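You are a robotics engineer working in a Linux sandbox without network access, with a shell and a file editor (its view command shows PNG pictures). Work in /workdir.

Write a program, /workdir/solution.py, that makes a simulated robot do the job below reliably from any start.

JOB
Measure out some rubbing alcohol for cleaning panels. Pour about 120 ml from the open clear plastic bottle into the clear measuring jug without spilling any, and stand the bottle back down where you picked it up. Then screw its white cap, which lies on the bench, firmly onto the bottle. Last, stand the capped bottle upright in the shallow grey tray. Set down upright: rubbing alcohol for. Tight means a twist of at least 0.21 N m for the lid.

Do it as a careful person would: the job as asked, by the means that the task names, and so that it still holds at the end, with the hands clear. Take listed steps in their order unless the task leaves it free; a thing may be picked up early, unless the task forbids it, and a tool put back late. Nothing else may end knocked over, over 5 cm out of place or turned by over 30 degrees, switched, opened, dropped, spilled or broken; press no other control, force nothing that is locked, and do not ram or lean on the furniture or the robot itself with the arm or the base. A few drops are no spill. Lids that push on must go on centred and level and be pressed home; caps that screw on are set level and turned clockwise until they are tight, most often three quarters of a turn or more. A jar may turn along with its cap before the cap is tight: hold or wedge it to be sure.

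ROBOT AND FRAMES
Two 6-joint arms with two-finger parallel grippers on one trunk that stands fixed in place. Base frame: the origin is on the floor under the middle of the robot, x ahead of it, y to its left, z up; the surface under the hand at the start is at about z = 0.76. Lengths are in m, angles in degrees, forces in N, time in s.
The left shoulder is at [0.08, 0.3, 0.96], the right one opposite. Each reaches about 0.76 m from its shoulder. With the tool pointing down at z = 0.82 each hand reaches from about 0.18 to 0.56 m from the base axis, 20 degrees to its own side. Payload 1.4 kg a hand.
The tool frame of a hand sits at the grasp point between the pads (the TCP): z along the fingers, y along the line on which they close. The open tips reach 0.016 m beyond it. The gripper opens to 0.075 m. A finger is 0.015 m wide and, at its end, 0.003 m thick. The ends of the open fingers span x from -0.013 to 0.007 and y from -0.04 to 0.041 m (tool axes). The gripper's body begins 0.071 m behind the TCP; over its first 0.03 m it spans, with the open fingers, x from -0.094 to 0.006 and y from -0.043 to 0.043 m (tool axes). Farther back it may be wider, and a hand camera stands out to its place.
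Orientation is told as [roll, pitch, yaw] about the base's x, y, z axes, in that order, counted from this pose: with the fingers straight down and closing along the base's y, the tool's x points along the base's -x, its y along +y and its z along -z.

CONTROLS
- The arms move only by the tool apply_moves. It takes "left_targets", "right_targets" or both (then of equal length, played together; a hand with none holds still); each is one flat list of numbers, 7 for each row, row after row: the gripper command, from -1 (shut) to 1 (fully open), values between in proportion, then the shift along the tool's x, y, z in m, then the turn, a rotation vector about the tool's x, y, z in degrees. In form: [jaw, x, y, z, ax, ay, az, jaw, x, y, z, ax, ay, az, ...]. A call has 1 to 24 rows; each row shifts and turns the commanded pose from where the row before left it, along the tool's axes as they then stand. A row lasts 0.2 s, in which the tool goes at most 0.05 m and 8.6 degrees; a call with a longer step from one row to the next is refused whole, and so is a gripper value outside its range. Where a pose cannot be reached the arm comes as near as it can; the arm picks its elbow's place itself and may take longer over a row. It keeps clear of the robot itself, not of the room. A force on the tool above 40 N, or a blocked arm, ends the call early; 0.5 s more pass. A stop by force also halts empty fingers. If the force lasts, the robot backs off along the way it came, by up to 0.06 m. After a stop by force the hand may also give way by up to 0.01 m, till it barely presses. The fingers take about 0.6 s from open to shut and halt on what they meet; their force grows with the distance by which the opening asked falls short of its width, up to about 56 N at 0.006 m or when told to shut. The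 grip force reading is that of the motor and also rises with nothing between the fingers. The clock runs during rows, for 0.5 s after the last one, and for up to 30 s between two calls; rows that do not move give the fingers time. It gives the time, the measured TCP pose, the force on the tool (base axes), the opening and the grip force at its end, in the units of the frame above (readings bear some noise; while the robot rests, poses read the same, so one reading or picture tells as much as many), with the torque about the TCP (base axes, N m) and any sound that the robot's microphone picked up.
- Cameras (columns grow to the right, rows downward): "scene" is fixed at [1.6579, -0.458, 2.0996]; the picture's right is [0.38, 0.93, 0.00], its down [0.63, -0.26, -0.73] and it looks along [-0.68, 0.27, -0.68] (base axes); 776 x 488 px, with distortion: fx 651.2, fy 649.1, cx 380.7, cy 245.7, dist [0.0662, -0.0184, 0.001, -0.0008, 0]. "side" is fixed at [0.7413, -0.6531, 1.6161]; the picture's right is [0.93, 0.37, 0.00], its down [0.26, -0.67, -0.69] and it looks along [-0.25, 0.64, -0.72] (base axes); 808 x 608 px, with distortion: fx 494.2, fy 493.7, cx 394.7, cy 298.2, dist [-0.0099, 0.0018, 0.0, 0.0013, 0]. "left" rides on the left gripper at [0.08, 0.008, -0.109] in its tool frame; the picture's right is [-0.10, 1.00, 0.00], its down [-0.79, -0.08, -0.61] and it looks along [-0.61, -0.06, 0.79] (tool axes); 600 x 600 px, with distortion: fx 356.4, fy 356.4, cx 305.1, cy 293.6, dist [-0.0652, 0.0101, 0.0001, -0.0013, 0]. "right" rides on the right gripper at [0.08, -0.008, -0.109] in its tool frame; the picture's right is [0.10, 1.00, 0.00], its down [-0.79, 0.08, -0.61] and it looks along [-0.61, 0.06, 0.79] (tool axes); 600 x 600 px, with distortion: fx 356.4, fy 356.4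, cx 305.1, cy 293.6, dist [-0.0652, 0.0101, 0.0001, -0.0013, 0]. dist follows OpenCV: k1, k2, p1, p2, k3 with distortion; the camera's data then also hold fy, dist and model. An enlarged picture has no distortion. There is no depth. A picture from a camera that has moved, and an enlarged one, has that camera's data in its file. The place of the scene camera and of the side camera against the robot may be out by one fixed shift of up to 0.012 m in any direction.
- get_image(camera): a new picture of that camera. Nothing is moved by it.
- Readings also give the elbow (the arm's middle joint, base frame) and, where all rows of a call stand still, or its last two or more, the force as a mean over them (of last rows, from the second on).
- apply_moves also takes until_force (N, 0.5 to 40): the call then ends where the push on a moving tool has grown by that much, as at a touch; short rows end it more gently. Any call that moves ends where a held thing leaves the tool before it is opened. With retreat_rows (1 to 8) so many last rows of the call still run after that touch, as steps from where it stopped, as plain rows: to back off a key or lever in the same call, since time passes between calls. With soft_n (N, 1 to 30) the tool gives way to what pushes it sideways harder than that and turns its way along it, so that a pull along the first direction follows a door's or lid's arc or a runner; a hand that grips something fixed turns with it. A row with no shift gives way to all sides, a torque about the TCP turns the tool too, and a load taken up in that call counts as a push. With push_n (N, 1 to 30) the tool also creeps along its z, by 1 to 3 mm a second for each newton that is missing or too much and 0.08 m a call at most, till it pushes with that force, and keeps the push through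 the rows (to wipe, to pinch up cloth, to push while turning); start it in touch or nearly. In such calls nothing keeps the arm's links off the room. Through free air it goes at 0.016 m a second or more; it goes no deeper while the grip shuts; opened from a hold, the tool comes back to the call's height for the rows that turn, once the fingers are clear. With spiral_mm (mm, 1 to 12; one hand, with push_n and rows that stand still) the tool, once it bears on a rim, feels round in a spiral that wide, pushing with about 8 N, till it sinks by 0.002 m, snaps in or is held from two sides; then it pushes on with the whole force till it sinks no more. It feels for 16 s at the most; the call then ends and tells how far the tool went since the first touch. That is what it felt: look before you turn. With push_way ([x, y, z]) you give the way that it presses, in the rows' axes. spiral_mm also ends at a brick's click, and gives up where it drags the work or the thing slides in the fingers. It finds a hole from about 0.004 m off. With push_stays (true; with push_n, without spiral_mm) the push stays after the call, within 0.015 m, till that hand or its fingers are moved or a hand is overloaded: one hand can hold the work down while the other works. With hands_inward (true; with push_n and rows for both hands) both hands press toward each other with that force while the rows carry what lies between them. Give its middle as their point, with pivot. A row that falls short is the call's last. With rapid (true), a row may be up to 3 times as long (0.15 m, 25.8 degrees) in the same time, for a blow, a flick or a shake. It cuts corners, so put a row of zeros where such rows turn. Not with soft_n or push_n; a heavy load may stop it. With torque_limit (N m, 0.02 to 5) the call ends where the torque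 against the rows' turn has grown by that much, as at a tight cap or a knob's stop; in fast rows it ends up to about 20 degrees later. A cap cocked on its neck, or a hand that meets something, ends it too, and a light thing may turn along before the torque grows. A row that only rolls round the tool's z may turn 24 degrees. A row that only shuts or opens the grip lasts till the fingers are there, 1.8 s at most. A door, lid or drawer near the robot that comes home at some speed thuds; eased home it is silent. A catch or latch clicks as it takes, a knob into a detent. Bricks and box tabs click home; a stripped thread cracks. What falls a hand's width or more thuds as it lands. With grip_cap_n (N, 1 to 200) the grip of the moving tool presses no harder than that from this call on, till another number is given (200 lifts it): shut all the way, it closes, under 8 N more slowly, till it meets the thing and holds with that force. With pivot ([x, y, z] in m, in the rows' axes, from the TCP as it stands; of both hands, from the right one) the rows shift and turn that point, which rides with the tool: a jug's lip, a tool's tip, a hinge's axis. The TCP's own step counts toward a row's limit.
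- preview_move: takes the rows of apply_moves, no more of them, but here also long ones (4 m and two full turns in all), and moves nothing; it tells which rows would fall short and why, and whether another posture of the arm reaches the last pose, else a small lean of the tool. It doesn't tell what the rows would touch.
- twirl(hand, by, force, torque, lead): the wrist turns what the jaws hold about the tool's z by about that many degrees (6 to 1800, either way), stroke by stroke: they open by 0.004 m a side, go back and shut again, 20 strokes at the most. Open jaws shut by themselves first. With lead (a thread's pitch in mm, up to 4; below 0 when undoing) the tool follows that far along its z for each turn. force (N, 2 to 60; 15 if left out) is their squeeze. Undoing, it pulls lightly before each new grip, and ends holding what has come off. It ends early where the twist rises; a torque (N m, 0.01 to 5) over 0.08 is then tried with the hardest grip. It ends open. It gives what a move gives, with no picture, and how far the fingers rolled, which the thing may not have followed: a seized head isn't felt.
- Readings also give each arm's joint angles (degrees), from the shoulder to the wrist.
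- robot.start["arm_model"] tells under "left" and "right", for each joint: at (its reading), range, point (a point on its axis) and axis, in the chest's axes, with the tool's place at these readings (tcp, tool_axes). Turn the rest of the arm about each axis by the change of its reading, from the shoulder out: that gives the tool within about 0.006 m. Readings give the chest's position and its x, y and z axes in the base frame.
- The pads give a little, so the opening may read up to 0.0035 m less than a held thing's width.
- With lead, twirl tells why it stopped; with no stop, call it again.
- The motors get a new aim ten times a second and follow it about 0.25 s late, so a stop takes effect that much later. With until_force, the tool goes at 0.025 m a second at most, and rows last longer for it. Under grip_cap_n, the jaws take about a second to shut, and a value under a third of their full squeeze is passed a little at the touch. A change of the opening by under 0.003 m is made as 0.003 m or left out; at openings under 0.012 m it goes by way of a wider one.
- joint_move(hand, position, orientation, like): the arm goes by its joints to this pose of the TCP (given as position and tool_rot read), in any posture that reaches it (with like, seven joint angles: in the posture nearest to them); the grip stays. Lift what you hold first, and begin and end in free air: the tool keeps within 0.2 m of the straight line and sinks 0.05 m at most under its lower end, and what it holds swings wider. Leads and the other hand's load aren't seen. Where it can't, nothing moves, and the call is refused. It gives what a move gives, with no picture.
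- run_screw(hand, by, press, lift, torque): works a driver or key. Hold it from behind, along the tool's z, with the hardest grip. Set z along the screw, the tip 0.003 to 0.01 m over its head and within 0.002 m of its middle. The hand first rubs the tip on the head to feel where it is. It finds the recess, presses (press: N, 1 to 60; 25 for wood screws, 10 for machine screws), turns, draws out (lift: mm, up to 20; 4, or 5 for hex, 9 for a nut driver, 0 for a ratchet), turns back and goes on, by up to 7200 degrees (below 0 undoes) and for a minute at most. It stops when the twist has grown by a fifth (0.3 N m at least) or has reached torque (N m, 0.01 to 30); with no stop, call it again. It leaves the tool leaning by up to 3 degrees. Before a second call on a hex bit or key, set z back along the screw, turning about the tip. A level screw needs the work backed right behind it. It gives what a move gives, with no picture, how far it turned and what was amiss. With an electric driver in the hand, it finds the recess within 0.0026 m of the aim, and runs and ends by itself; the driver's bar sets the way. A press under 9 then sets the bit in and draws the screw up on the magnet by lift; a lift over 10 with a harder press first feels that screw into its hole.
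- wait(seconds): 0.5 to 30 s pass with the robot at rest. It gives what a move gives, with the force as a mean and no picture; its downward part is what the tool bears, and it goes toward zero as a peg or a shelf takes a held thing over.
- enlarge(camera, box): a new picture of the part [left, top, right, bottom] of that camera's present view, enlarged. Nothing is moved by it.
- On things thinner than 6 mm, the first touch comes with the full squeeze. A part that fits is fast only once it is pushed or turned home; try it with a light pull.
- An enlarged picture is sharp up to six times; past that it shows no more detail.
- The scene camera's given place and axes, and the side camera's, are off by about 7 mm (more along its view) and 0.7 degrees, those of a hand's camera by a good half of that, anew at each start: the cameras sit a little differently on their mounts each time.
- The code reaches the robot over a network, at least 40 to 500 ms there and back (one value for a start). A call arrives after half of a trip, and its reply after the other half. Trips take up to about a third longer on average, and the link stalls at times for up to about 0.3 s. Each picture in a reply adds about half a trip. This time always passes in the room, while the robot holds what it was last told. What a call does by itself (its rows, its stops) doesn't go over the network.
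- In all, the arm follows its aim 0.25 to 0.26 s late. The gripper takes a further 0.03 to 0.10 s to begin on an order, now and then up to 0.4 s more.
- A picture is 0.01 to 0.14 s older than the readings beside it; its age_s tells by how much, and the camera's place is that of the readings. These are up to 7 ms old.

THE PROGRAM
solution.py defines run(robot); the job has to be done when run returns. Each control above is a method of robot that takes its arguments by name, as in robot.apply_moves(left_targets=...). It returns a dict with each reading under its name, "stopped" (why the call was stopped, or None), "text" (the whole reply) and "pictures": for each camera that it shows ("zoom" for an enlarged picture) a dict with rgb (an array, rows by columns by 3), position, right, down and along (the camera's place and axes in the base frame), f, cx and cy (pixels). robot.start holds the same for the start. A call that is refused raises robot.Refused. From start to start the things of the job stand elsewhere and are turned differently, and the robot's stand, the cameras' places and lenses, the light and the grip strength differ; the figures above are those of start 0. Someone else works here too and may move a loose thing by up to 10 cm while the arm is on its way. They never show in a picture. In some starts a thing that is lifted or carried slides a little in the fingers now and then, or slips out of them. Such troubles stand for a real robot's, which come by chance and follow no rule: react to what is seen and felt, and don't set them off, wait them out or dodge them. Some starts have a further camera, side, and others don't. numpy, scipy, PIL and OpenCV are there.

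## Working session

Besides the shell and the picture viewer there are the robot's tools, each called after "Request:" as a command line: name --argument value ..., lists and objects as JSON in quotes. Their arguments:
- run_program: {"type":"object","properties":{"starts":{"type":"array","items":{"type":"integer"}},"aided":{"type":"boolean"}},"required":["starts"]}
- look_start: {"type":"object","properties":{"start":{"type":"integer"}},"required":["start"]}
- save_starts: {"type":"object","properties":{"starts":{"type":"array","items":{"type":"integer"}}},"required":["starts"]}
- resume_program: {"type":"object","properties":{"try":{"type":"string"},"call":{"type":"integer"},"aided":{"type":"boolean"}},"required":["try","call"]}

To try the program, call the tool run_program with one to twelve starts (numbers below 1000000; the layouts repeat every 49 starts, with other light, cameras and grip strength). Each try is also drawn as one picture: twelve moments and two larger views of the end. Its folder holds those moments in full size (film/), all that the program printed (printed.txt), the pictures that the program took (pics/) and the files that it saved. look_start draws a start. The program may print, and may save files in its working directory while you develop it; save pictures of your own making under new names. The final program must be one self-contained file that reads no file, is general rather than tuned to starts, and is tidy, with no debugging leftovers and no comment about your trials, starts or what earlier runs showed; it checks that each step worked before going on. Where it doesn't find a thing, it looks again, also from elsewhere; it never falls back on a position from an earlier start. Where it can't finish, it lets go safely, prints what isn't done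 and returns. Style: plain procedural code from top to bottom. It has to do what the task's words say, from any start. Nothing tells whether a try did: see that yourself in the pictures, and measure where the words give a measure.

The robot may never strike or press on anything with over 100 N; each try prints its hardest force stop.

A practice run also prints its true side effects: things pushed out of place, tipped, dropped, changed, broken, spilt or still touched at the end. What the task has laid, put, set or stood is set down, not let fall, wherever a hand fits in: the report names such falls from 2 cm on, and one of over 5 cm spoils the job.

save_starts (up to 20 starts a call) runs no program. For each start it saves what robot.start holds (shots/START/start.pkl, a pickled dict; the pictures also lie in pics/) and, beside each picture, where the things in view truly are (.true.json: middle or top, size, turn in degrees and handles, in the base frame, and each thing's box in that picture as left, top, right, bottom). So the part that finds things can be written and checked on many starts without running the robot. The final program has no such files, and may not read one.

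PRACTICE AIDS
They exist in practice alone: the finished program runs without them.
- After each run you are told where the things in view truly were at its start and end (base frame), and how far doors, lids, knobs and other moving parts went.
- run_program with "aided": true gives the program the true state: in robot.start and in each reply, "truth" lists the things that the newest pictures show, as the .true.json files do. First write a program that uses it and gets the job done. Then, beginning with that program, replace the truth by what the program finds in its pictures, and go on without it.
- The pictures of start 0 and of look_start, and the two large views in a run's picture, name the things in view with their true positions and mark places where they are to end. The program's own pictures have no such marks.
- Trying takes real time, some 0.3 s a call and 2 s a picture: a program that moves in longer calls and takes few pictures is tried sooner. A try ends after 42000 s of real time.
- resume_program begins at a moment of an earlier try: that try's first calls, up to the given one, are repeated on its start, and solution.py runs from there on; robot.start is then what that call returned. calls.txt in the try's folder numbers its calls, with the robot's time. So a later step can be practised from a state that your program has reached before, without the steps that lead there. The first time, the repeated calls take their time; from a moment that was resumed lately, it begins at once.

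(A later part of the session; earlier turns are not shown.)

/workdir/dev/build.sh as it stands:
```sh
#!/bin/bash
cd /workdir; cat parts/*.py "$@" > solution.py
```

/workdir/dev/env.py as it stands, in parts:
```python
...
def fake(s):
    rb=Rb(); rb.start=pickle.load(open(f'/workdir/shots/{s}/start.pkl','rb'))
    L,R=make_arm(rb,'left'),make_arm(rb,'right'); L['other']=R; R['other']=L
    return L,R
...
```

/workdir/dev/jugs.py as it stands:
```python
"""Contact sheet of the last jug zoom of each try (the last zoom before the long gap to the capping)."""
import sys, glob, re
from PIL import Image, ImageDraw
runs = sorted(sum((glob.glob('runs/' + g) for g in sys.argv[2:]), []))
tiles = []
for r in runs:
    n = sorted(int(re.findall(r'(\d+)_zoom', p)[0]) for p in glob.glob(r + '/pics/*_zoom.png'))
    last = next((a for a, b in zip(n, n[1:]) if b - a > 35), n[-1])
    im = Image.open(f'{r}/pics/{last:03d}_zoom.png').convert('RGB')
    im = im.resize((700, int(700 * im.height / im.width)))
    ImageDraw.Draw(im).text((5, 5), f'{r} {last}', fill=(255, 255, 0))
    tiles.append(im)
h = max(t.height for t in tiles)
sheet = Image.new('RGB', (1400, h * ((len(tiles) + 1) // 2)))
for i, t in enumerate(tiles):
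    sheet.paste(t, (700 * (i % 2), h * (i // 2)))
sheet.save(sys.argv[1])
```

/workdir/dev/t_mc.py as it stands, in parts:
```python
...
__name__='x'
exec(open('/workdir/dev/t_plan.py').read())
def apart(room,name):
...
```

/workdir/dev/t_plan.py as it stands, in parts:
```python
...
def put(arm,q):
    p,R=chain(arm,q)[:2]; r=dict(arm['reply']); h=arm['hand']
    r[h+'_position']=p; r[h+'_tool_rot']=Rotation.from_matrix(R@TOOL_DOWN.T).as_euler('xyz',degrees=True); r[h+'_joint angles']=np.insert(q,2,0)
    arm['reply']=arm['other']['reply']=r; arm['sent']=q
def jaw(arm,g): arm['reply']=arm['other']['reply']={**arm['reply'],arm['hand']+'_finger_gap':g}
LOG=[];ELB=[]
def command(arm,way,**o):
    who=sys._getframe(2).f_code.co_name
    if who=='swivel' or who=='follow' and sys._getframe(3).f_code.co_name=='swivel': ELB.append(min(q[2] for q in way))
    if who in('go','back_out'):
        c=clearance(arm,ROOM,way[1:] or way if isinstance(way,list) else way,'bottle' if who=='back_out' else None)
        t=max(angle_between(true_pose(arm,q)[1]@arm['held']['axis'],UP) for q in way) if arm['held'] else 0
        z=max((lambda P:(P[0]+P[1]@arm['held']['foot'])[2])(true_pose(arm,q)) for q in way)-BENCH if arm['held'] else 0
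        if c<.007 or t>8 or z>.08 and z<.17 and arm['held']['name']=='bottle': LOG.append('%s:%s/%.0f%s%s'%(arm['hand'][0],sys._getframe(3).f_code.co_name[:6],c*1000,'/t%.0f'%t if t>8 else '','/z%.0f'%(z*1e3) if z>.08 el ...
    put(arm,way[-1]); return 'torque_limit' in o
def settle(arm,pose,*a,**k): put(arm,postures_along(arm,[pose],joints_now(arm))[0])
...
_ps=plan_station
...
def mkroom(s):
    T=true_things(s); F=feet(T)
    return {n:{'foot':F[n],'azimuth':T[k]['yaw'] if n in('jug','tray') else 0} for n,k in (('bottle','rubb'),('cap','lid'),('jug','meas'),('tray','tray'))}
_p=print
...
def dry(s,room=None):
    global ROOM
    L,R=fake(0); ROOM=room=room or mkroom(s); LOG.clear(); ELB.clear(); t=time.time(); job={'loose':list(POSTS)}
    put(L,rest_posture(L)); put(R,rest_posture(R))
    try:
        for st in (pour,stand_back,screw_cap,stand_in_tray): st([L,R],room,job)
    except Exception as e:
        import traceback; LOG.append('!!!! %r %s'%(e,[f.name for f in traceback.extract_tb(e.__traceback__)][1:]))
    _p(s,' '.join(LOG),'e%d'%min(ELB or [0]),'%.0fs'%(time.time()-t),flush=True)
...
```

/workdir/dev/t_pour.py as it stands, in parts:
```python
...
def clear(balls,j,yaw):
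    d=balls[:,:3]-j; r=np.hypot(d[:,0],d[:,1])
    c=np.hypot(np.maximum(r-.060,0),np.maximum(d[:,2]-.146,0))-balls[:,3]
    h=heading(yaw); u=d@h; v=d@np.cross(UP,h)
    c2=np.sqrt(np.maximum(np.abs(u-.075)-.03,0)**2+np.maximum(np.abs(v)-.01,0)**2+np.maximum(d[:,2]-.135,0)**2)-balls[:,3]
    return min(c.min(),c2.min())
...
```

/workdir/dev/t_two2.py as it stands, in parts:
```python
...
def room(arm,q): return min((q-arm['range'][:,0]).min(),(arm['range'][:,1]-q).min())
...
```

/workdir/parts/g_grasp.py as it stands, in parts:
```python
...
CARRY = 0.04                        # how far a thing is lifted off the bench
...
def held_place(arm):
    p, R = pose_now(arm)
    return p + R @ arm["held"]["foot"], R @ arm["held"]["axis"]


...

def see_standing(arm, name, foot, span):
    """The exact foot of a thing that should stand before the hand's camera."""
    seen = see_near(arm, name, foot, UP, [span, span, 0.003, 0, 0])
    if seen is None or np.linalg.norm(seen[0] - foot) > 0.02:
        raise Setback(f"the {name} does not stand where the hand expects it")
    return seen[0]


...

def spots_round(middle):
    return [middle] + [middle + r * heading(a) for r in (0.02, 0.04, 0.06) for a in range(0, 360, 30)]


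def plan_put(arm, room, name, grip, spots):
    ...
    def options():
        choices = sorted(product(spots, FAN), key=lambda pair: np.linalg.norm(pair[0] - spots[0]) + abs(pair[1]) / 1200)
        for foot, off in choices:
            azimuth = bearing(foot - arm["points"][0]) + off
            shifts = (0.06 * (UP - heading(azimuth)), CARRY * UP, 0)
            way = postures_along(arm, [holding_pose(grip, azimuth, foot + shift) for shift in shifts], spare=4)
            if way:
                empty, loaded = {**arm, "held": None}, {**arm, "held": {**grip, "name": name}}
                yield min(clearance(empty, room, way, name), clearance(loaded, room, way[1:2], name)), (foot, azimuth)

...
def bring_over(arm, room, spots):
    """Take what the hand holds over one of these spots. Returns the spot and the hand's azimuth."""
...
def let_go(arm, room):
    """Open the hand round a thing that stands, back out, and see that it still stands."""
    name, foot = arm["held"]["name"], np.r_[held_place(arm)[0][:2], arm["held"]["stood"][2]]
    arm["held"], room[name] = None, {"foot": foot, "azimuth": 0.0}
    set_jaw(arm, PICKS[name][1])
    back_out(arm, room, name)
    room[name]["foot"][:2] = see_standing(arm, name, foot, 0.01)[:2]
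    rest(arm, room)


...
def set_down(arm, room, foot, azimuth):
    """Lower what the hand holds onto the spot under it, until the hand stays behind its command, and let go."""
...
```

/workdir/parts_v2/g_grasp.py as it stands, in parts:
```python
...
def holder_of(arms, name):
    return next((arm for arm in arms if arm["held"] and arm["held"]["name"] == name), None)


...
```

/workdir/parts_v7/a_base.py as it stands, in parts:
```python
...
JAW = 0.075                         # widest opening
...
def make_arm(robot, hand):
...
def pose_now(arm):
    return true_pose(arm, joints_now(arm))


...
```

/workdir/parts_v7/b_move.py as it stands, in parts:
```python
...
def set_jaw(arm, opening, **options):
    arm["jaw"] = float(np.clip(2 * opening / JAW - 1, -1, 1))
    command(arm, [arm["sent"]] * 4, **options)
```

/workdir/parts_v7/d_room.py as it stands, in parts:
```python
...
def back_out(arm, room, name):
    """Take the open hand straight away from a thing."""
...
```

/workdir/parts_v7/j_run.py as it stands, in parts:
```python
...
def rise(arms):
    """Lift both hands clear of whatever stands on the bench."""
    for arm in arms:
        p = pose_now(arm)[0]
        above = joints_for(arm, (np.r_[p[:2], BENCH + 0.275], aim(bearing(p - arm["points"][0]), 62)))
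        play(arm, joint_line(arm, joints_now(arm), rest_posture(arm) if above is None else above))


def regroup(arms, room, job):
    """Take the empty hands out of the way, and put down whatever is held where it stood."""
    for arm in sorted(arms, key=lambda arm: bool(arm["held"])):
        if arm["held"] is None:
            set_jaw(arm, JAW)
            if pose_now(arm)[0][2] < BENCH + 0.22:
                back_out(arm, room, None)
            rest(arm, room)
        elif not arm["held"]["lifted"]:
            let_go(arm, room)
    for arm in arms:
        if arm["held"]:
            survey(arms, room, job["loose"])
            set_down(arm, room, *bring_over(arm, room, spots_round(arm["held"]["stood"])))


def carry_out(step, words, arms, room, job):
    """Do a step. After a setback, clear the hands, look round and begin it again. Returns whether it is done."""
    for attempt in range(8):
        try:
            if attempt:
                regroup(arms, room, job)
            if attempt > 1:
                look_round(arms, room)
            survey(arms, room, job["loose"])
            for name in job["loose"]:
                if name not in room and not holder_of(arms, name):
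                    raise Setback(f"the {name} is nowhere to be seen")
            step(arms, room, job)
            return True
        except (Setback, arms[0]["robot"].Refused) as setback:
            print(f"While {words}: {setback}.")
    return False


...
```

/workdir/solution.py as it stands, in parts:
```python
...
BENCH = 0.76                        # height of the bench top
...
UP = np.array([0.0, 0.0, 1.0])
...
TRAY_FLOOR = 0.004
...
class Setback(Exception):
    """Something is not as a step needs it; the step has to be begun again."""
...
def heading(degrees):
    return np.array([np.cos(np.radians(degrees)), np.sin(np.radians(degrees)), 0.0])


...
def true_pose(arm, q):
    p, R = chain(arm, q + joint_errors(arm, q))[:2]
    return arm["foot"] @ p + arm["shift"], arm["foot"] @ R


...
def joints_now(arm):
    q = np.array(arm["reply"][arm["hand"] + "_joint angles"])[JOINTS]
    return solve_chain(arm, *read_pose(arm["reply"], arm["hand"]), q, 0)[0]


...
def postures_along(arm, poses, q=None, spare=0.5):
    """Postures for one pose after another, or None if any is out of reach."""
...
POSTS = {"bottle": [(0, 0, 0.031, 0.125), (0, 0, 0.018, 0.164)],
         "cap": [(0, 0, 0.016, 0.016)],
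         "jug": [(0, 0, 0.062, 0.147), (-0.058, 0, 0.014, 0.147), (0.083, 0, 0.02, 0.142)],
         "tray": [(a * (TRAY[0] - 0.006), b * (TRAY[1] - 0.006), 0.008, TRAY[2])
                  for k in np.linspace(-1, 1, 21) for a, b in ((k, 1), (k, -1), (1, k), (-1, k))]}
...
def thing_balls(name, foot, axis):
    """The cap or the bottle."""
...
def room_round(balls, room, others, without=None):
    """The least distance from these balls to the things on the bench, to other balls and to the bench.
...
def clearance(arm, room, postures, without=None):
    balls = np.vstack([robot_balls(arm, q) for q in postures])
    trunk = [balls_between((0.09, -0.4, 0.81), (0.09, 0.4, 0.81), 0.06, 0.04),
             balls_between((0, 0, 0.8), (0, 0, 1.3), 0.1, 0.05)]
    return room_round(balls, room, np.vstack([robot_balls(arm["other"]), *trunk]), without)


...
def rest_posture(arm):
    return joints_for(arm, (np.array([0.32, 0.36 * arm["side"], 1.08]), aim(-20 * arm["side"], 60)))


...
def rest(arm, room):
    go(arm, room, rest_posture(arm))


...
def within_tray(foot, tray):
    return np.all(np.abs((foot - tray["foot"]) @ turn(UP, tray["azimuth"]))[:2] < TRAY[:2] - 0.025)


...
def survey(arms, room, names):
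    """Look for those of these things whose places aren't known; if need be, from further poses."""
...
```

View /tmp/x.png

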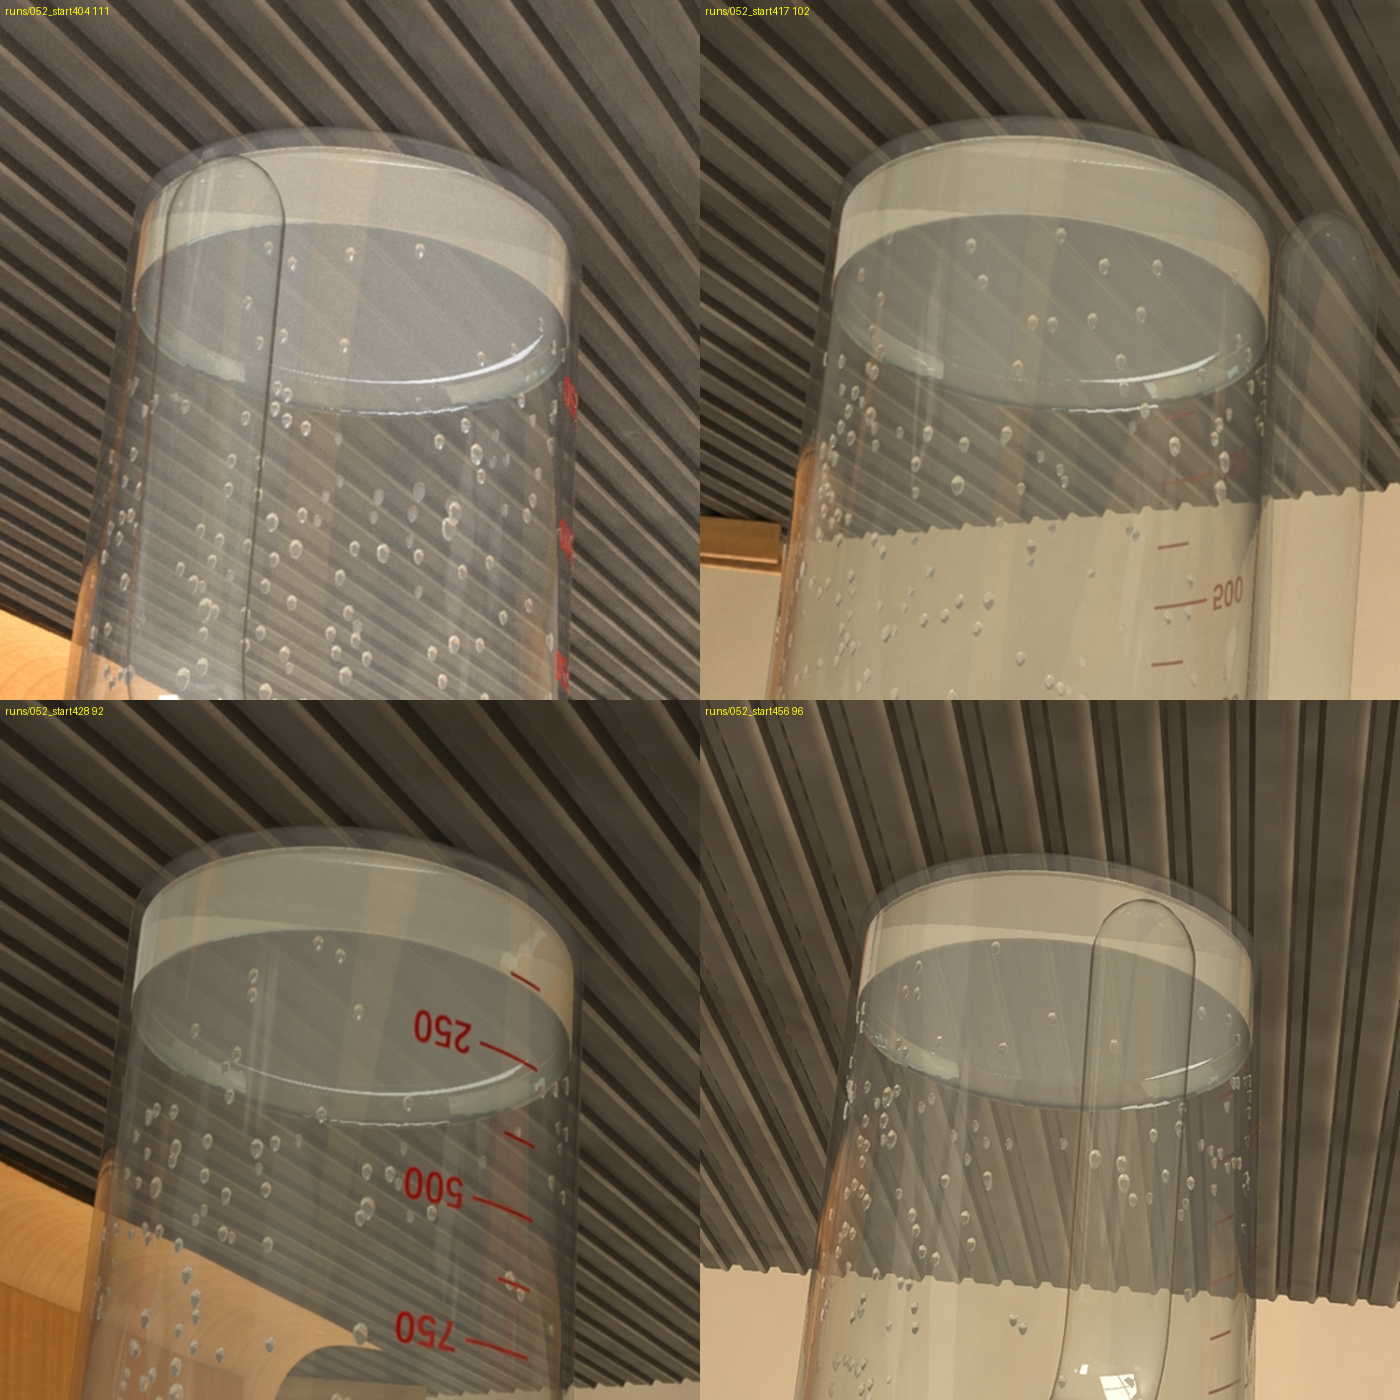

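```bash
cd /workdir && cp -r parts parts_v8 && cp solution.py solution_v8.py
python3 - <<'E'
def sub(f,a,b):
    s=open(f).read(); assert s.count(a)==1,(f,a,s.count(a)); open(f,'w').write(s.replace(a,b))
sub('parts/g_grasp.py','''def spots_round(middle):
    return [middle] + [middle + r * heading(a) for r in (0.02, 0.04, 0.06) for a in range(0, 360, 30)]
''','''def spots_round(middle, within=0.06):
    return [middle] + [middle + r * heading(a) for r in np.arange(0.02, within + 0.01, 0.02) for a in range(0, 360, 30)]
''')
sub('parts/g_grasp.py','''            shifts = (0.06 * (UP - heading(azimuth)), CARRY * UP, 0)
''','''            shifts = (0.06 * (UP - heading(azimuth)), CARRY * UP, 0.01 * UP, 0)
''')
sub('parts/g_grasp.py','clearance(loaded, room, way[1:2], name)','clearance(loaded, room, way[1:3], name)')
sub('parts/j_run.py','''    for arm in arms:
        if arm["held"]:
            survey(arms, room, job["loose"])
            set_down(arm, room, *bring_over(arm, room, spots_round(arm["held"]["stood"])))
''','''    for name, within in (("bottle", 0.04), ("cap", 0.1)):
        arm = holder_of(arms, name)
        if arm:
            survey(arms, room, job["loose"])
            set_down(arm, room, *bring_over(arm, room, spots_round(arm["held"]["stood"], within)))
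''')
sub('parts/j_run.py','''put down whatever is held where it stood."""''','''put down whatever is held near where it stood."""''')
E
cat > dev/t_fault.py <<'E'
# t_fault.py first last step | list K.. : kinematic dry runs with one injected fault
__name__='x'
exec(open('/workdir/dev/t_plan.py').read())
import copy,traceback
cv2.setNumThreads(1)
W={}; F={'kind':None,'at':-1}; N={}; SAID=[]
def print(*a,**k): SAID.append(' '.join(map(str,a)))
def due(kind):
    N[kind]=N.get(kind,0)+1
    return F['kind']==kind and N[kind]==F['at']
def where(): return '<'.join(f.name for f in traceback.extract_stack()[-3:-9:-1] if f.name not in('play','follow','one','<module>','carry_out','run_steps'))
def world(arm): return {n:p for n,p in W.items() if not holder_of([arm,arm['other']],n)}
def command(arm,way,**o):
    way=list(way); who=sys._getframe(2).f_code.co_name; held=arm['held']; fault=None
    if due('stuck'): fault='stuck'
    elif held and held['lifted'] and who in('go','follow'):
        P=true_pose(arm,way[len(way)//2]); foot=P[0]+P[1]@held['foot']; down=np.r_[foot[:2],BENCH]
        b=thing_balls(held['name'],down+.01*UP,UP)
        if foot[2]<BENCH+.06 and room_round(b,world(arm),np.array([[9,9,9,0.]]))>.003 and due('slip'): fault='slip'
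    if fault: way=way[:len(way)//2+1]
    if who in('go','back_out') and N.get('hit'):
        c=clearance(arm,world(arm),way[1:] or way); c0=clearance(arm,world(arm),[joints_now(arm)])
        if c<min(.002,c0-.002): LOG.append('CLOSE %s:%s<%s/%.0f(%.0f)'%(arm['hand'][0],who,sys._getframe(3).f_code.co_name,c*1000,c0*1000))
    put(arm,way[-1])
    if fault:
        N['hit']=1; LOG.append('*%s %s*'%(fault,where()))
        if fault=='slip':
            W[held['name']]={'foot':down+TRAY_FLOOR*UP*within_tray(down,W['tray']),'azimuth':0.}; arm['held']=None; jaw(arm,0.)
        raise Setback(fault)
    return 'torque_limit' in o
def settle(arm,pose,*a,**k):
    q=postures_along(arm,[pose],joints_now(arm))
    if q is None: raise Setback('settle out of reach')
    put(arm,q[0])
def hit(kind): N['hit']=1; LOG.append('*%s %s*'%(kind,where()))
def see_near(arm,name,foot,axis,spans):
    if sys._getframe(1).f_code.co_name=='see_standing':
        if due('unseen'): hit('unseen'); return None
    elif due('slide'): hit('slide'); return foot-(.03 if name=='bottle' else .005)*axis,axis
    return foot,axis
def still_there(arm,room,name):
    if due('gone'): hit('gone'); del room[name]; raise Setback('gone')
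    return True
def line_up(c):
    if due('lineup'): hit('lineup'); raise Setback('lineup')
def is_seated(*a):
    if due('seated'): hit('seated'); return False
    return True
def find(views,room,name,near=None): return copy.deepcopy(W[name]) if views else None
def survey_views(arms,room,poses):
    e=[a for a in arms if a['held'] is None]
    for a in e: rest(a,room)
    return e
_lg=let_go
def let_go(arm,room):
    W[arm['held']['name']]={'foot':np.r_[held_place(arm)[0][:2],arm['held']['stood'][2]],'azimuth':0.}; _lg(arm,room)
take_hold=_th; set_down=_sd
MEMO={}
def plan_station(c,room):
    key=(c['hand'],tuple((n,*p['foot'].round(4)) for n,p in sorted(room.items())),bool(c['held']))
    if key not in MEMO: MEMO[key]=_ps(c,room)
    r=MEMO[key]
    return r and (room['bottle']['foot'] if np.linalg.norm(r[0]-room['bottle']['foot'])<.001 else r[0],r[1])
def one(s,kind=None,at=-1):
    global ROOM
    L,R=fake(0); L['robot'].Refused=KeyboardInterrupt; ROOM=room=mkroom(s); W.clear(); W.update(copy.deepcopy(room))
    LOG.clear(); N.clear(); SAID.clear(); F.update(kind=kind,at=at); job={'loose':list(POSTS)}; t=time.time()
    put(L,rest_posture(L)); put(R,rest_posture(R)); bad=''
    try:
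        for st in (pour,stand_back,screw_cap,stand_in_tray):
            if not carry_out(st,st.__name__,[L,R],room,job): bad='!!!! gave up'; break
        else:
            if L['held'] or R['held'] or not within_tray(W['bottle']['foot'],W['tray']): bad='!!!! bad end'
    except Exception as e: bad='!!!! %r %s'%(e,[f.name for f in traceback.extract_tb(e.__traceback__)][1:])
    said=[x for x in SAID if x.startswith('While')]
    _p(s,kind,at,' '.join(LOG),len(said),list(dict.fromkeys(said))[1:],bad,'%.0fs'%(time.time()-t),flush=True)
    return dict(N)
if sys.argv[1]=='one':
    a=sys.argv[2:]
    for s,kind,at in zip(a[::3],a[1::3],a[2::3]): one(int(s),kind,int(at))
elif sys.argv[1]=='all':
    s=int(sys.argv[2]); n=one(s)
    for kind in sys.argv[3:]:
        for at in range(1,n[kind]+1): one(s,kind,at)
else:
    for k in range(*map(int,sys.argv[1:4])):
        s=k%49; g=np.random.default_rng(k); MEMO.clear(); n=one(s)
        for kind in ('slide','slide','slip','slip','stuck','stuck','unseen','gone','lineup','seated'): one(s,kind,int(g.integers(n[kind]))+1)
E
export OMP_NUM_THREADS=1 OPENBLAS_NUM_THREADS=1; timeout 550 python3 dev/t_fault.py all 15 slide lineup | cut -c1-330
```

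```text
15 None -1  0 []  14s
15 slide 1 *slide see_near<check_held<check_grip<pick_up<pour* 1 []  9s
15 slide 2 *slide see_near<check_held<check_grip<pour* 1 []  10s
15 slide 3 *slide see_near<check_held<pour* 0 []  8s
15 slide 4 *slide see_near<check_held<set_down<carry_bottle<stand_back* 0 []  7s
15 slide 5 *slide see_near<check_held<check_grip<pick_up<screw_cap* 0 []  8s
15 slide 6 *slide see_near<check_held<check_grip<pick_up<pick_bottle_for<carry_bottle* 1 []  11s
15 slide 7 *slide see_near<check_held<set_down<carry_bottle<screw_cap* 0 []  8s
15 slide 8 *slide see_near<check_held<screw_cap* 0 []  9s
15 slide 9 *slide see_near<check_held<check_grip<pick_up<pick_bottle_for<carry_to_tray* 1 []  11s
15 slide 10 *slide see_near<check_held<set_down<carry_to_tray<stand_in_tray* 0 []  8s
15 lineup 1 *lineup line_up<seat_cap<screw_cap* 1 []  9s
15 lineup 2 *lineup line_up<seat_cap<screw_cap* 1 []  9s
```

```bash
cd /workdir && export OMP_NUM_THREADS=1 OPENBLAS_NUM_THREADS=1; (python3 dev/t_fault.py 0 49 2 > /tmp/f0 2>&1 & python3 dev/t_fault.py 1 49 2 > /tmp/f1 2>&1 & wait); echo finished
```

```text
Still running in the background as job /tmp/bash_jobs.1000/368b94b3b8dc (pid 6399).
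```

```bash
cd /workdir; pgrep -af t_fault; wc -l /tmp/f0 /tmp/f1; grep -h '!!!!\|CLOSE' /tmp/f0 /tmp/f1 | cut -c1-420
```

```text
  102 /tmp/f0
  113 /tmp/f1
  215 total
9 slip 3 *slip move<set_down<carry_bottle<stand_back* CLOSE l:go<rest/-0(33) 1 []  8s
15 slip 11 *slip move<set_down<carry_bottle<screw_cap* CLOSE r:go<rest/-1(33) 1 []  9s
```

```bash
cd /workdir && sleep 300; pgrep -af t_fault; wc -l /tmp/f0 /tmp/f1; grep -h '!!!!\|CLOSE' /tmp/f0 /tmp/f1 | cut -c1-420; echo; echo "more than one setback:"; grep -h "\['While" /tmp/f0 /tmp/f1 | grep -v '!!!!' | cut -c1-300
```

```text
  275 /tmp/f0
  264 /tmp/f1
  539 total
20 slip 7 *slip go<go_to<bring_over<carry_bottle<screw_cap* CLOSE r:go<rest/1(38) 1 []  8s
9 slip 3 *slip move<set_down<carry_bottle<stand_back* CLOSE l:go<rest/-0(33) 1 []  8s
15 slip 11 *slip move<set_down<carry_bottle<screw_cap* CLOSE r:go<rest/-1(33) 1 []  9s
33 slip 9 *slip move<set_down<carry_bottle<screw_cap* CLOSE r:go<rest/-4(33) 1 []  7s

more than one setback:
```

```bash
cd /workdir && python3 - <<'E'
def sub(f,a,b):
    s=open(f).read(); assert s.count(a)==1,(f,a,s.count(a)); open(f,'w').write(s.replace(a,b))
sub('parts/j_run.py','''def regroup(arms, room, job):''','''def clear_away(arm, room):
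    """Take an empty hand to its rest. A bottle whose place isn't known may stand right under it."""
    p = pose_now(arm)[0]
    set_jaw(arm, JAW)
    if p[2] < BENCH + 0.22:
        back_out(arm, room, None)
        if not holder_of([arm["other"]], "bottle"):
            room = {"bottle": {"foot": np.r_[p[:2], BENCH], "azimuth": 0.0}, **room}
    rest(arm, room)


def regroup(arms, room, job):''')
sub('parts/j_run.py','''            set_jaw(arm, JAW)
            if pose_now(arm)[0][2] < BENCH + 0.22:
                back_out(arm, room, None)
            rest(arm, room)
        elif''','''            clear_away(arm, room)
        elif''')
E
export OMP_NUM_THREADS=1 OPENBLAS_NUM_THREADS=1; (python3 dev/t_fault.py one 20 slip 7 9 slip 3 & python3 dev/t_fault.py one 15 slip 11 33 slip 9; wait) | cut -c1-250
cat > dev/x17.py <<'E'


# ---- dev: begin at the capping, with one forced setback while both hands hold something
_check_grip, _forced = check_grip, []


def check_grip(arm):
    _check_grip(arm)
    if arm["held"]["name"] == "bottle" and arm["other"]["held"] and not _forced:
        _forced.append(1)
        raise Setback("FORCED slide")


_set_down = set_down


def set_down(arm, room, foot, azimuth):
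    name = arm["held"]["name"]
    print("set down", name, foot.round(3), "stood", arm["held"]["stood"].round(3), "t", arm["reply"]["t"])
    _set_down(arm, room, foot, azimuth)


def run(robot):
    arms = [make_arm(robot, "left"), make_arm(robot, "right")]
    arms[0]["other"], arms[1]["other"] = arms[1], arms[0]
    room, job = {}, {"loose": list(POSTS)}
    rise(arms)
    print(carry_out(screw_cap, "cap", arms, room, job) and carry_out(stand_in_tray, "tray", arms, room, job))
E
dev/build.sh dev/x17.py; sed -n 86,100p runs/052_start456/calls.txt | cut -c1-80; bash dev/plan_all.sh > /tmp/pa.txt; grep -c . /tmp/pa.txt; grep '!!!!' /tmp/pa.txt; grep -o 'T[0-9]*/[-+0-9]*/c[-0-9]*' /tmp/pa.txt | tr '\n' ' '
```

```text
20 slip 7 *slip go<go_to<bring_over<carry_bottle<screw_cap* 1 []  11s
15 slip 11 *slip move<set_down<carry_bottle<screw_cap* 1 []  15s
9 slip 3 *slip move<set_down<carry_bottle<stand_back* 1 []  8s
33 slip 9 *slip move<set_down<carry_bottle<screw_cap* 1 []  9s
86 131.9 s apply_moves
87 132.0 s get_image
88 133.9 s apply_moves
89 134.9 s apply_moves
90 135.9 s apply_moves
91 136.7 s apply_moves
92 137.4 s apply_moves
93 139.0 s apply_moves
94 141.1 s apply_moves
95 141.1 s get_image
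96 145.6 s apply_moves
97 147.0 s apply_moves
98 147.1 s get_image
99 149.5 s apply_moves
100 149.6 s get_image
49
T40/-30/c19 T40/+0/c19 T40/+30/c19 T40/+30/c19 T40/-10/c19 T40/-30/c19 T40/-50/c19 T40/+40/c19 T40/+0/c19 T40/+50/c19 T40/+20/c19 T40/+0/c19 T40/+0/c19 T40/+0/c19 T40/+50/c19 T40/+30/c19 T40/-40/c19 T40/-30/c19 T40/-40/c19 T40/-10/c19 T40/+20/c19 T40/+0/c19 T40/-40/c19 T40/-20/c19 T40/-40/c18 T40/+30/c19 T40/+20/c19 T40/+40/c19 T40/-40/c19 T40/+0/c19 T40/-40/c19 T40/-30/c18 T40/-10/c19 T40/+0/c18 T40/+0/c18 T40/+30/c19 T40/-40/c19 T40/+20/c18 T40/-40/c19 T40/-40/c19 T40/-30/c18 T40/+0/c19 T40/+40/c19 T40/+0/c19 T40/+20/c19 T40/-30/c19 T40/-30/c19 T40/+0/c19 T40/+40/c19 
```

Request:
resume_program --try "052_start456" --call 96 --aided true

```text
start 456: the program crashed; ended at 146 s after 0 calls; force stops 0; side effects: none; picture: runs/053_start456/film.png
truly, at the start (base frame, m): rubbing alcohol bottle middle [0.529, 0.07, 0.839], turned 25.0 degrees; measuring jug middle [0.495, 0.401, 0.832], turned -107.0 degrees; tray for finished work top [0.431, -0.169, 0.764], turned 92.0 degrees; tray for finished work middle [0.431, -0.169, 0.777], turned 92.0 degrees; press plug middle [0.665, -0.2, 0.814], turned -180.0 degrees; lid middle [0.43, 0.02, 0.768], turned -90.0 degrees; press cord middle [0.738, 0.084, 0.855]; sponge middle [0.65, -0.66, 0.776]
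truly, at the end (base frame, m): rubbing alcohol bottle middle [0.527, 0.07, 0.839], turned 24.0 degrees; measuring jug middle [0.495, 0.401, 0.832], turned -107.0 degrees; tray for finished work top [0.431, -0.169, 0.764], turned 92.0 degrees; tray for finished work middle [0.431, -0.169, 0.777], turned 92.0 degrees
truly, parts that move: tongs arm turns from -6 (shut) to 0 (open) degrees: 0 at the start, 0 to 0 on the way, 0 at the end
Traceback (most recent call last):
  File "solution.py", line 1726, in run
    arms = [make_arm(robot, "left"), make_arm(robot, "right")]
            ~~~~~~~~^^^^^^^^^^^^^^^
  File "solution.py", line 115, in make_arm
    picture = robot.start["pictures"][hand]
              ~~~~~~~~~~~~~~~~~~~~~~~^^^^^^
KeyError: 'left'
```

```bash
cd /workdir && head -30 dev/x16.py; python3 - <<'E'
f='dev/x17.py'; s=open(f).read()
if 'get_image' not in s:
    s=s.replace('''def run(robot):
''','''def run(robot):
    robot.start["pictures"] = {hand: robot.get_image(camera=hand)["pictures"][hand] for hand in ("left", "right")}
''')
    open(f,'w').write(s)
E
dev/build.sh dev/x17.py; tail -12 solution.py
```

```text
def _run(robot):
    A=pickle.load(open('/workdir/dev/arms322.pkl','rb'))
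    arms=[{**A[h],'robot':robot,'reply':robot.start,'held':None} for h in('left','right')]
    arms[0]['other'],arms[1]['other']=arms[1],arms[0]
    for a in arms:
        a['sent']=joints_now(a); ARMS[a['hand']]=a
    room={'jug':{'foot':np.array([.512,.384,.76]),'azimuth':74},'tray':{'foot':np.array([.475,-.296,.76]),'azimuth':95.},'bottle':{'foot':np.array([.447,-.315,.764]),'azimuth':0.}}
    job={'loose':['bottle','jug','tray'],'tight':True}
    regroup(arms,room,job)
    _print('known',carry_out(stand_in_tray,'tray',arms,room,job),room['bottle'])
    del room['bottle']
    _print('lost',carry_out(stand_in_tray,'tray',arms,room,job),room.get('bottle'))
    name = arm["held"]["name"]
    print("set down", name, foot.round(3), "stood", arm["held"]["stood"].round(3), "t", arm["reply"]["t"])
    _set_down(arm, room, foot, azimuth)


def run(robot):
    robot.start["pictures"] = {hand: robot.get_image(camera=hand)["pictures"][hand] for hand in ("left", "right")}
    arms = [make_arm(robot, "left"), make_arm(robot, "right")]
    arms[0]["other"], arms[1]["other"] = arms[1], arms[0]
    room, job = {}, {"loose": list(POSTS)}
    rise(arms)
    print(carry_out(screw_cap, "cap", arms, room, job) and carry_out(stand_in_tray, "tray", arms, room, job))
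```

Request:
resume_program --try "052_start456" --call 96 --aided true

```text
start 456: the program ran to its end; ended at 648 s after 311 calls; force stops 0; side effects: none; picture: runs/054_start456/film.png
truly, at the start (base frame, m): rubbing alcohol bottle middle [0.529, 0.07, 0.839], turned 25.0 degrees; measuring jug middle [0.495, 0.401, 0.832], turned -107.0 degrees; tray for finished work top [0.431, -0.169, 0.764], turned 92.0 degrees; tray for finished work middle [0.431, -0.169, 0.777], turned 92.0 degrees; press plug middle [0.665, -0.2, 0.814], turned -180.0 degrees; lid middle [0.43, 0.02, 0.768], turned -90.0 degrees; press cord middle [0.738, 0.084, 0.855]; sponge middle [0.65, -0.66, 0.776]
truly, at the end (base frame, m): rubbing alcohol bottle middle [0.463, -0.152, 0.843], turned 158.0 degrees; measuring jug middle [0.495, 0.401, 0.832], turned -107.0 degrees; tray for finished work top [0.431, -0.169, 0.764], turned 92.0 degrees; lid middle [0.463, -0.152, 0.917], turned 49.0 degrees; tray for finished work middle [0.431, -0.169, 0.777], turned 92.0 degrees
While cap: FORCED slide.
set down bottle [0.529 0.068 0.76 ] stood [0.529 0.068 0.76 ] t 282.5
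set down cap [0.411 0.028 0.76 ] stood [0.428 0.018 0.76 ] t 307.6
set down bottle [0.501 0.06  0.76 ] stood [0.524 0.066 0.76 ] t 390.6
set down bottle [ 0.466 -0.15   0.764] stood [0.508 0.06  0.76 ] t 618.5
True
```

```bash
cd /workdir && dev/build.sh && python3 dev/lint.py && grep -c "FORCED\|dev:" solution.py; md5sum solution.py; cp -r parts parts_v9; cp solution.py solution_v9.py; diff solution_v8.py solution.py
```

```text
unused in stand_in_tray job
undefined []
lines 1702 long []
0
1f42726361265ec2d005fc5448eac057  solution.py
1160,1161c1160,1161
< def spots_round(middle):
<     return [middle] + [middle + r * heading(a) for r in (0.02, 0.04, 0.06) for a in range(0, 360, 30)]
---
> def spots_round(middle, within=0.06):
>     return [middle] + [middle + r * heading(a) for r in np.arange(0.02, within + 0.01, 0.02) for a in range(0, 360, 30)]
1170c1170
<             shifts = (0.06 * (UP - heading(azimuth)), CARRY * UP, 0)
---
>             shifts = (0.06 * (UP - heading(azimuth)), CARRY * UP, 0.01 * UP, 0)
1174c1174
<                 yield min(clearance(empty, room, way, name), clearance(loaded, room, way[1:2], name)), (foot, azimuth)
---
>                 yield min(clearance(empty, room, way, name), clearance(loaded, room, way[1:3], name)), (foot, azimuth)
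1641a1642,1652
> def clear_away(arm, room):
>     """Take an empty hand to its rest. A bottle whose place isn't known may stand right under it."""
>     p = pose_now(arm)[0]
>     set_jaw(arm, JAW)
>     if p[2] < BENCH + 0.22:
>         back_out(arm, room, None)
>         if not holder_of([arm["other"]], "bottle"):
>             room = {"bottle": {"foot": np.r_[p[:2], BENCH], "azimuth": 0.0}, **room}
>     rest(arm, room)
> 
> 
1643c1654
<     """Take the empty hands out of the way, and put down whatever is held where it stood."""
---
>     """Take the empty hands out of the way, and put down whatever is held near where it stood."""
1646,1649c1657
<             set_jaw(arm, JAW)
<             if pose_now(arm)[0][2] < BENCH + 0.22:
<                 back_out(arm, room, None)
<             rest(arm, room)
---
>             clear_away(arm, room)
1652,1653c1660,1662
<     for arm in arms:
<         if arm["held"]:
---
>     for name, within in (("bottle", 0.04), ("cap", 0.1)):
>         arm = holder_of(arms, name)
>         if arm:
1655c1664
<             set_down(arm, room, *bring_over(arm, room, spots_round(arm["held"]["stood"])))
---
>             set_down(arm, room, *bring_over(arm, room, spots_round(arm["held"]["stood"], within)))
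```

View /workdir/runs/054_start456/film.png

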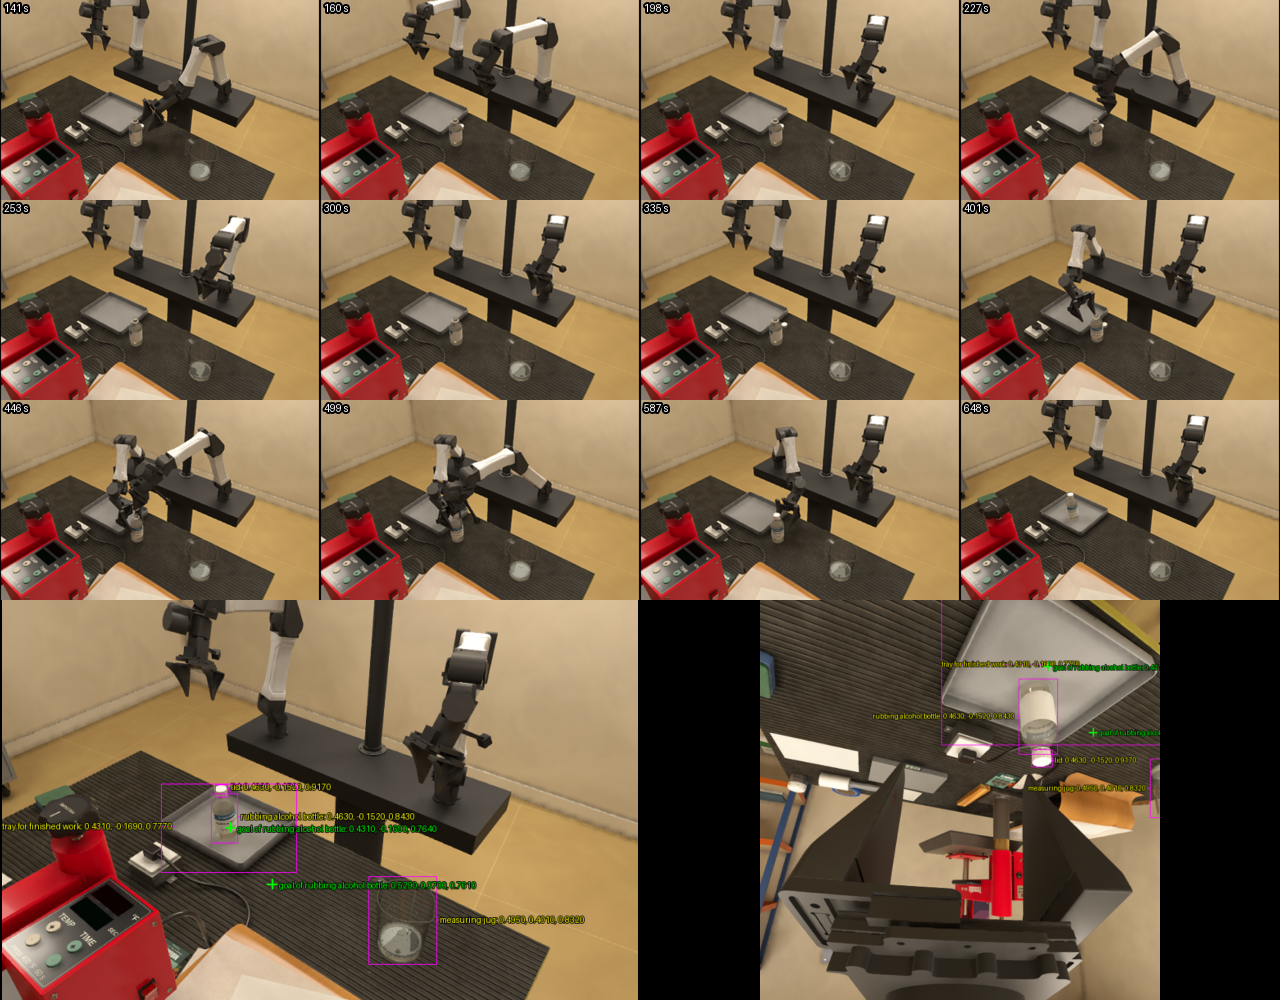

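Request:
run_program --starts '[505,521,538,547]'

```text
start 505: the program ran to its end; ended at 475 s after 293 calls; force stops 0; side effects: none; picture: runs/055_start505/film.png
truly, at the start (base frame, m): rubbing alcohol bottle middle [0.529, 0.07, 0.839], turned 25.0 degrees; measuring jug middle [0.495, 0.401, 0.832], turned -107.0 degrees; tray for finished work top [0.431, -0.169, 0.764], turned 92.0 degrees; tray for finished work middle [0.431, -0.169, 0.777], turned 92.0 degrees; press plug middle [0.665, -0.2, 0.814], turned -180.0 degrees; lid middle [0.43, 0.02, 0.768], turned -90.0 degrees; press cord middle [0.738, 0.084, 0.855]
truly, at the end (base frame, m): rubbing alcohol bottle middle [0.47, -0.15, 0.843], turned 79.0 degrees; measuring jug middle [0.495, 0.401, 0.832], turned -107.0 degrees; tray for finished work top [0.431, -0.169, 0.764], turned 91.0 degrees; lid middle [0.47, -0.15, 0.918], turned 64.0 degrees; tray for finished work middle [0.431, -0.169, 0.777], turned 91.0 degrees
truly, parts that move: breaker reset button slides from 0 (shut) to 4 (open) mm: -0 at the start, -0 to -0 on the way, -0 at the end; tongs arm turns from -6 (shut) to 0 (open) degrees: 0 at the start, 0 to 0 on the way, 0 at the end
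About 115 ml are in the jug.
The job is done.

start 521: the program ran to its end; ended at 482 s after 306 calls; force stops 0; side effects: none; picture: runs/055_start521/film.png
truly, at the start (base frame, m): rubbing alcohol bottle middle [0.549, 0.043, 0.839], turned -11.0 degrees; measuring jug middle [0.417, 0.449, 0.832], turned 156.0 degrees; tray for finished work top [0.445, -0.331, 0.764], turned 97.0 degrees; tray for finished work middle [0.445, -0.331, 0.777], turned 97.0 degrees; press plug middle [0.665, -0.2, 0.814], turned -180.0 degrees; lid middle [0.43, 0.02, 0.768], turned -90.0 degrees; press cord middle [0.738, 0.084, 0.855]
truly, at the end (base frame, m): rubbing alcohol bottle middle [0.469, -0.364, 0.843], turned -71.0 degrees; measuring jug middle [0.417, 0.449, 0.832], turned 156.0 degrees; tray for finished work top [0.445, -0.331, 0.764], turned 97.0 degrees; lid middle [0.469, -0.364, 0.918], turned -109.0 degrees; tray for finished work middle [0.445, -0.331, 0.777], turned 97.0 degrees
truly, parts that move: breaker reset button slides from 0 (shut) to 4 (open) mm: -0 at the start, -0 to -0 on the way, -0 at the end; tongs arm turns from -6 (shut) to 0 (open) degrees: 0 at the start, 0 to 0 on the way, 0 at the end
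About 115 ml are in the jug.
The job is done.

start 538: the program ran to its end; ended at 436 s after 250 calls; force stops 0; side effects: none; picture: runs/055_start538/film.png
truly, at the start (base frame, m): rubbing alcohol bottle middle [0.432, 0.03, 0.839], turned 3.0 degrees; measuring jug middle [0.544, 0.298, 0.832], turned 7.0 degrees; tray for finished work top [0.461, -0.398, 0.764], turned -107.0 degrees; tray for finished work middle [0.461, -0.398, 0.777], turned -107.0 degrees; lid middle [0.48, -0.08, 0.768], turned -90.0 degrees; press plug middle [0.715, -0.3, 0.814], turned -180.0 degrees
truly, at the end (base frame, m): rubbing alcohol bottle middle [0.424, -0.396, 0.843], turned -98.0 degrees; measuring jug middle [0.544, 0.298, 0.832], turned 7.0 degrees; tray for finished work top [0.461, -0.398, 0.764], turned -107.0 degrees; lid middle [0.424, -0.396, 0.918], turned -130.0 degrees; tray for finished work middle [0.461, -0.398, 0.777], turned -107.0 degrees
truly, parts that move: tongs arm turns from -6 (shut) to 0 (open) degrees: 0 at the start, 0 to 0 on the way, 0 at the end
About 126 ml are in the jug.
The job is done.

start 547: the program ran to its end; ended at 547 s after 356 calls; force stops 0; side effects: none; picture: runs/055_start547/film.png
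truly, at the start (base frame, m): rubbing alcohol bottle middle [0.574, -0.028, 0.839], turned -64.0 degrees; measuring jug middle [0.523, 0.311, 0.832], turned 0.0 degrees; tray for finished work top [0.623, -0.277, 0.764], turned -92.0 degrees; lid middle [0.53, 0.17, 0.768], turned -90.0 degrees; tray for finished work middle [0.623, -0.277, 0.777], turned -92.0 degrees; sponge middle [0.75, -0.51, 0.776]; press cord middle [0.838, 0.234, 0.855]; press plug middle [0.765, -0.05, 0.814], turned -180.0 degrees
truly, at the end (base frame, m): rubbing alcohol bottle middle [0.592, -0.253, 0.843], turned -96.0 degrees; measuring jug middle [0.523, 0.311, 0.832], turned 0.0 degrees; tray for finished work top [0.623, -0.277, 0.764], turned -92.0 degrees; lid middle [0.592, -0.253, 0.918], turned -117.0 degrees; tray for finished work middle [0.623, -0.277, 0.777], turned -92.0 degrees
About 119 ml are in the jug.
While screwing the cap on: the bottle has slid down in the fingers.
The job is done.
```

```bash
cd /workdir && md5sum solution.py; python3 dev/jugs.py /tmp/x.png '055_*'
```

```text
1f42726361265ec2d005fc5448eac057  solution.py
```

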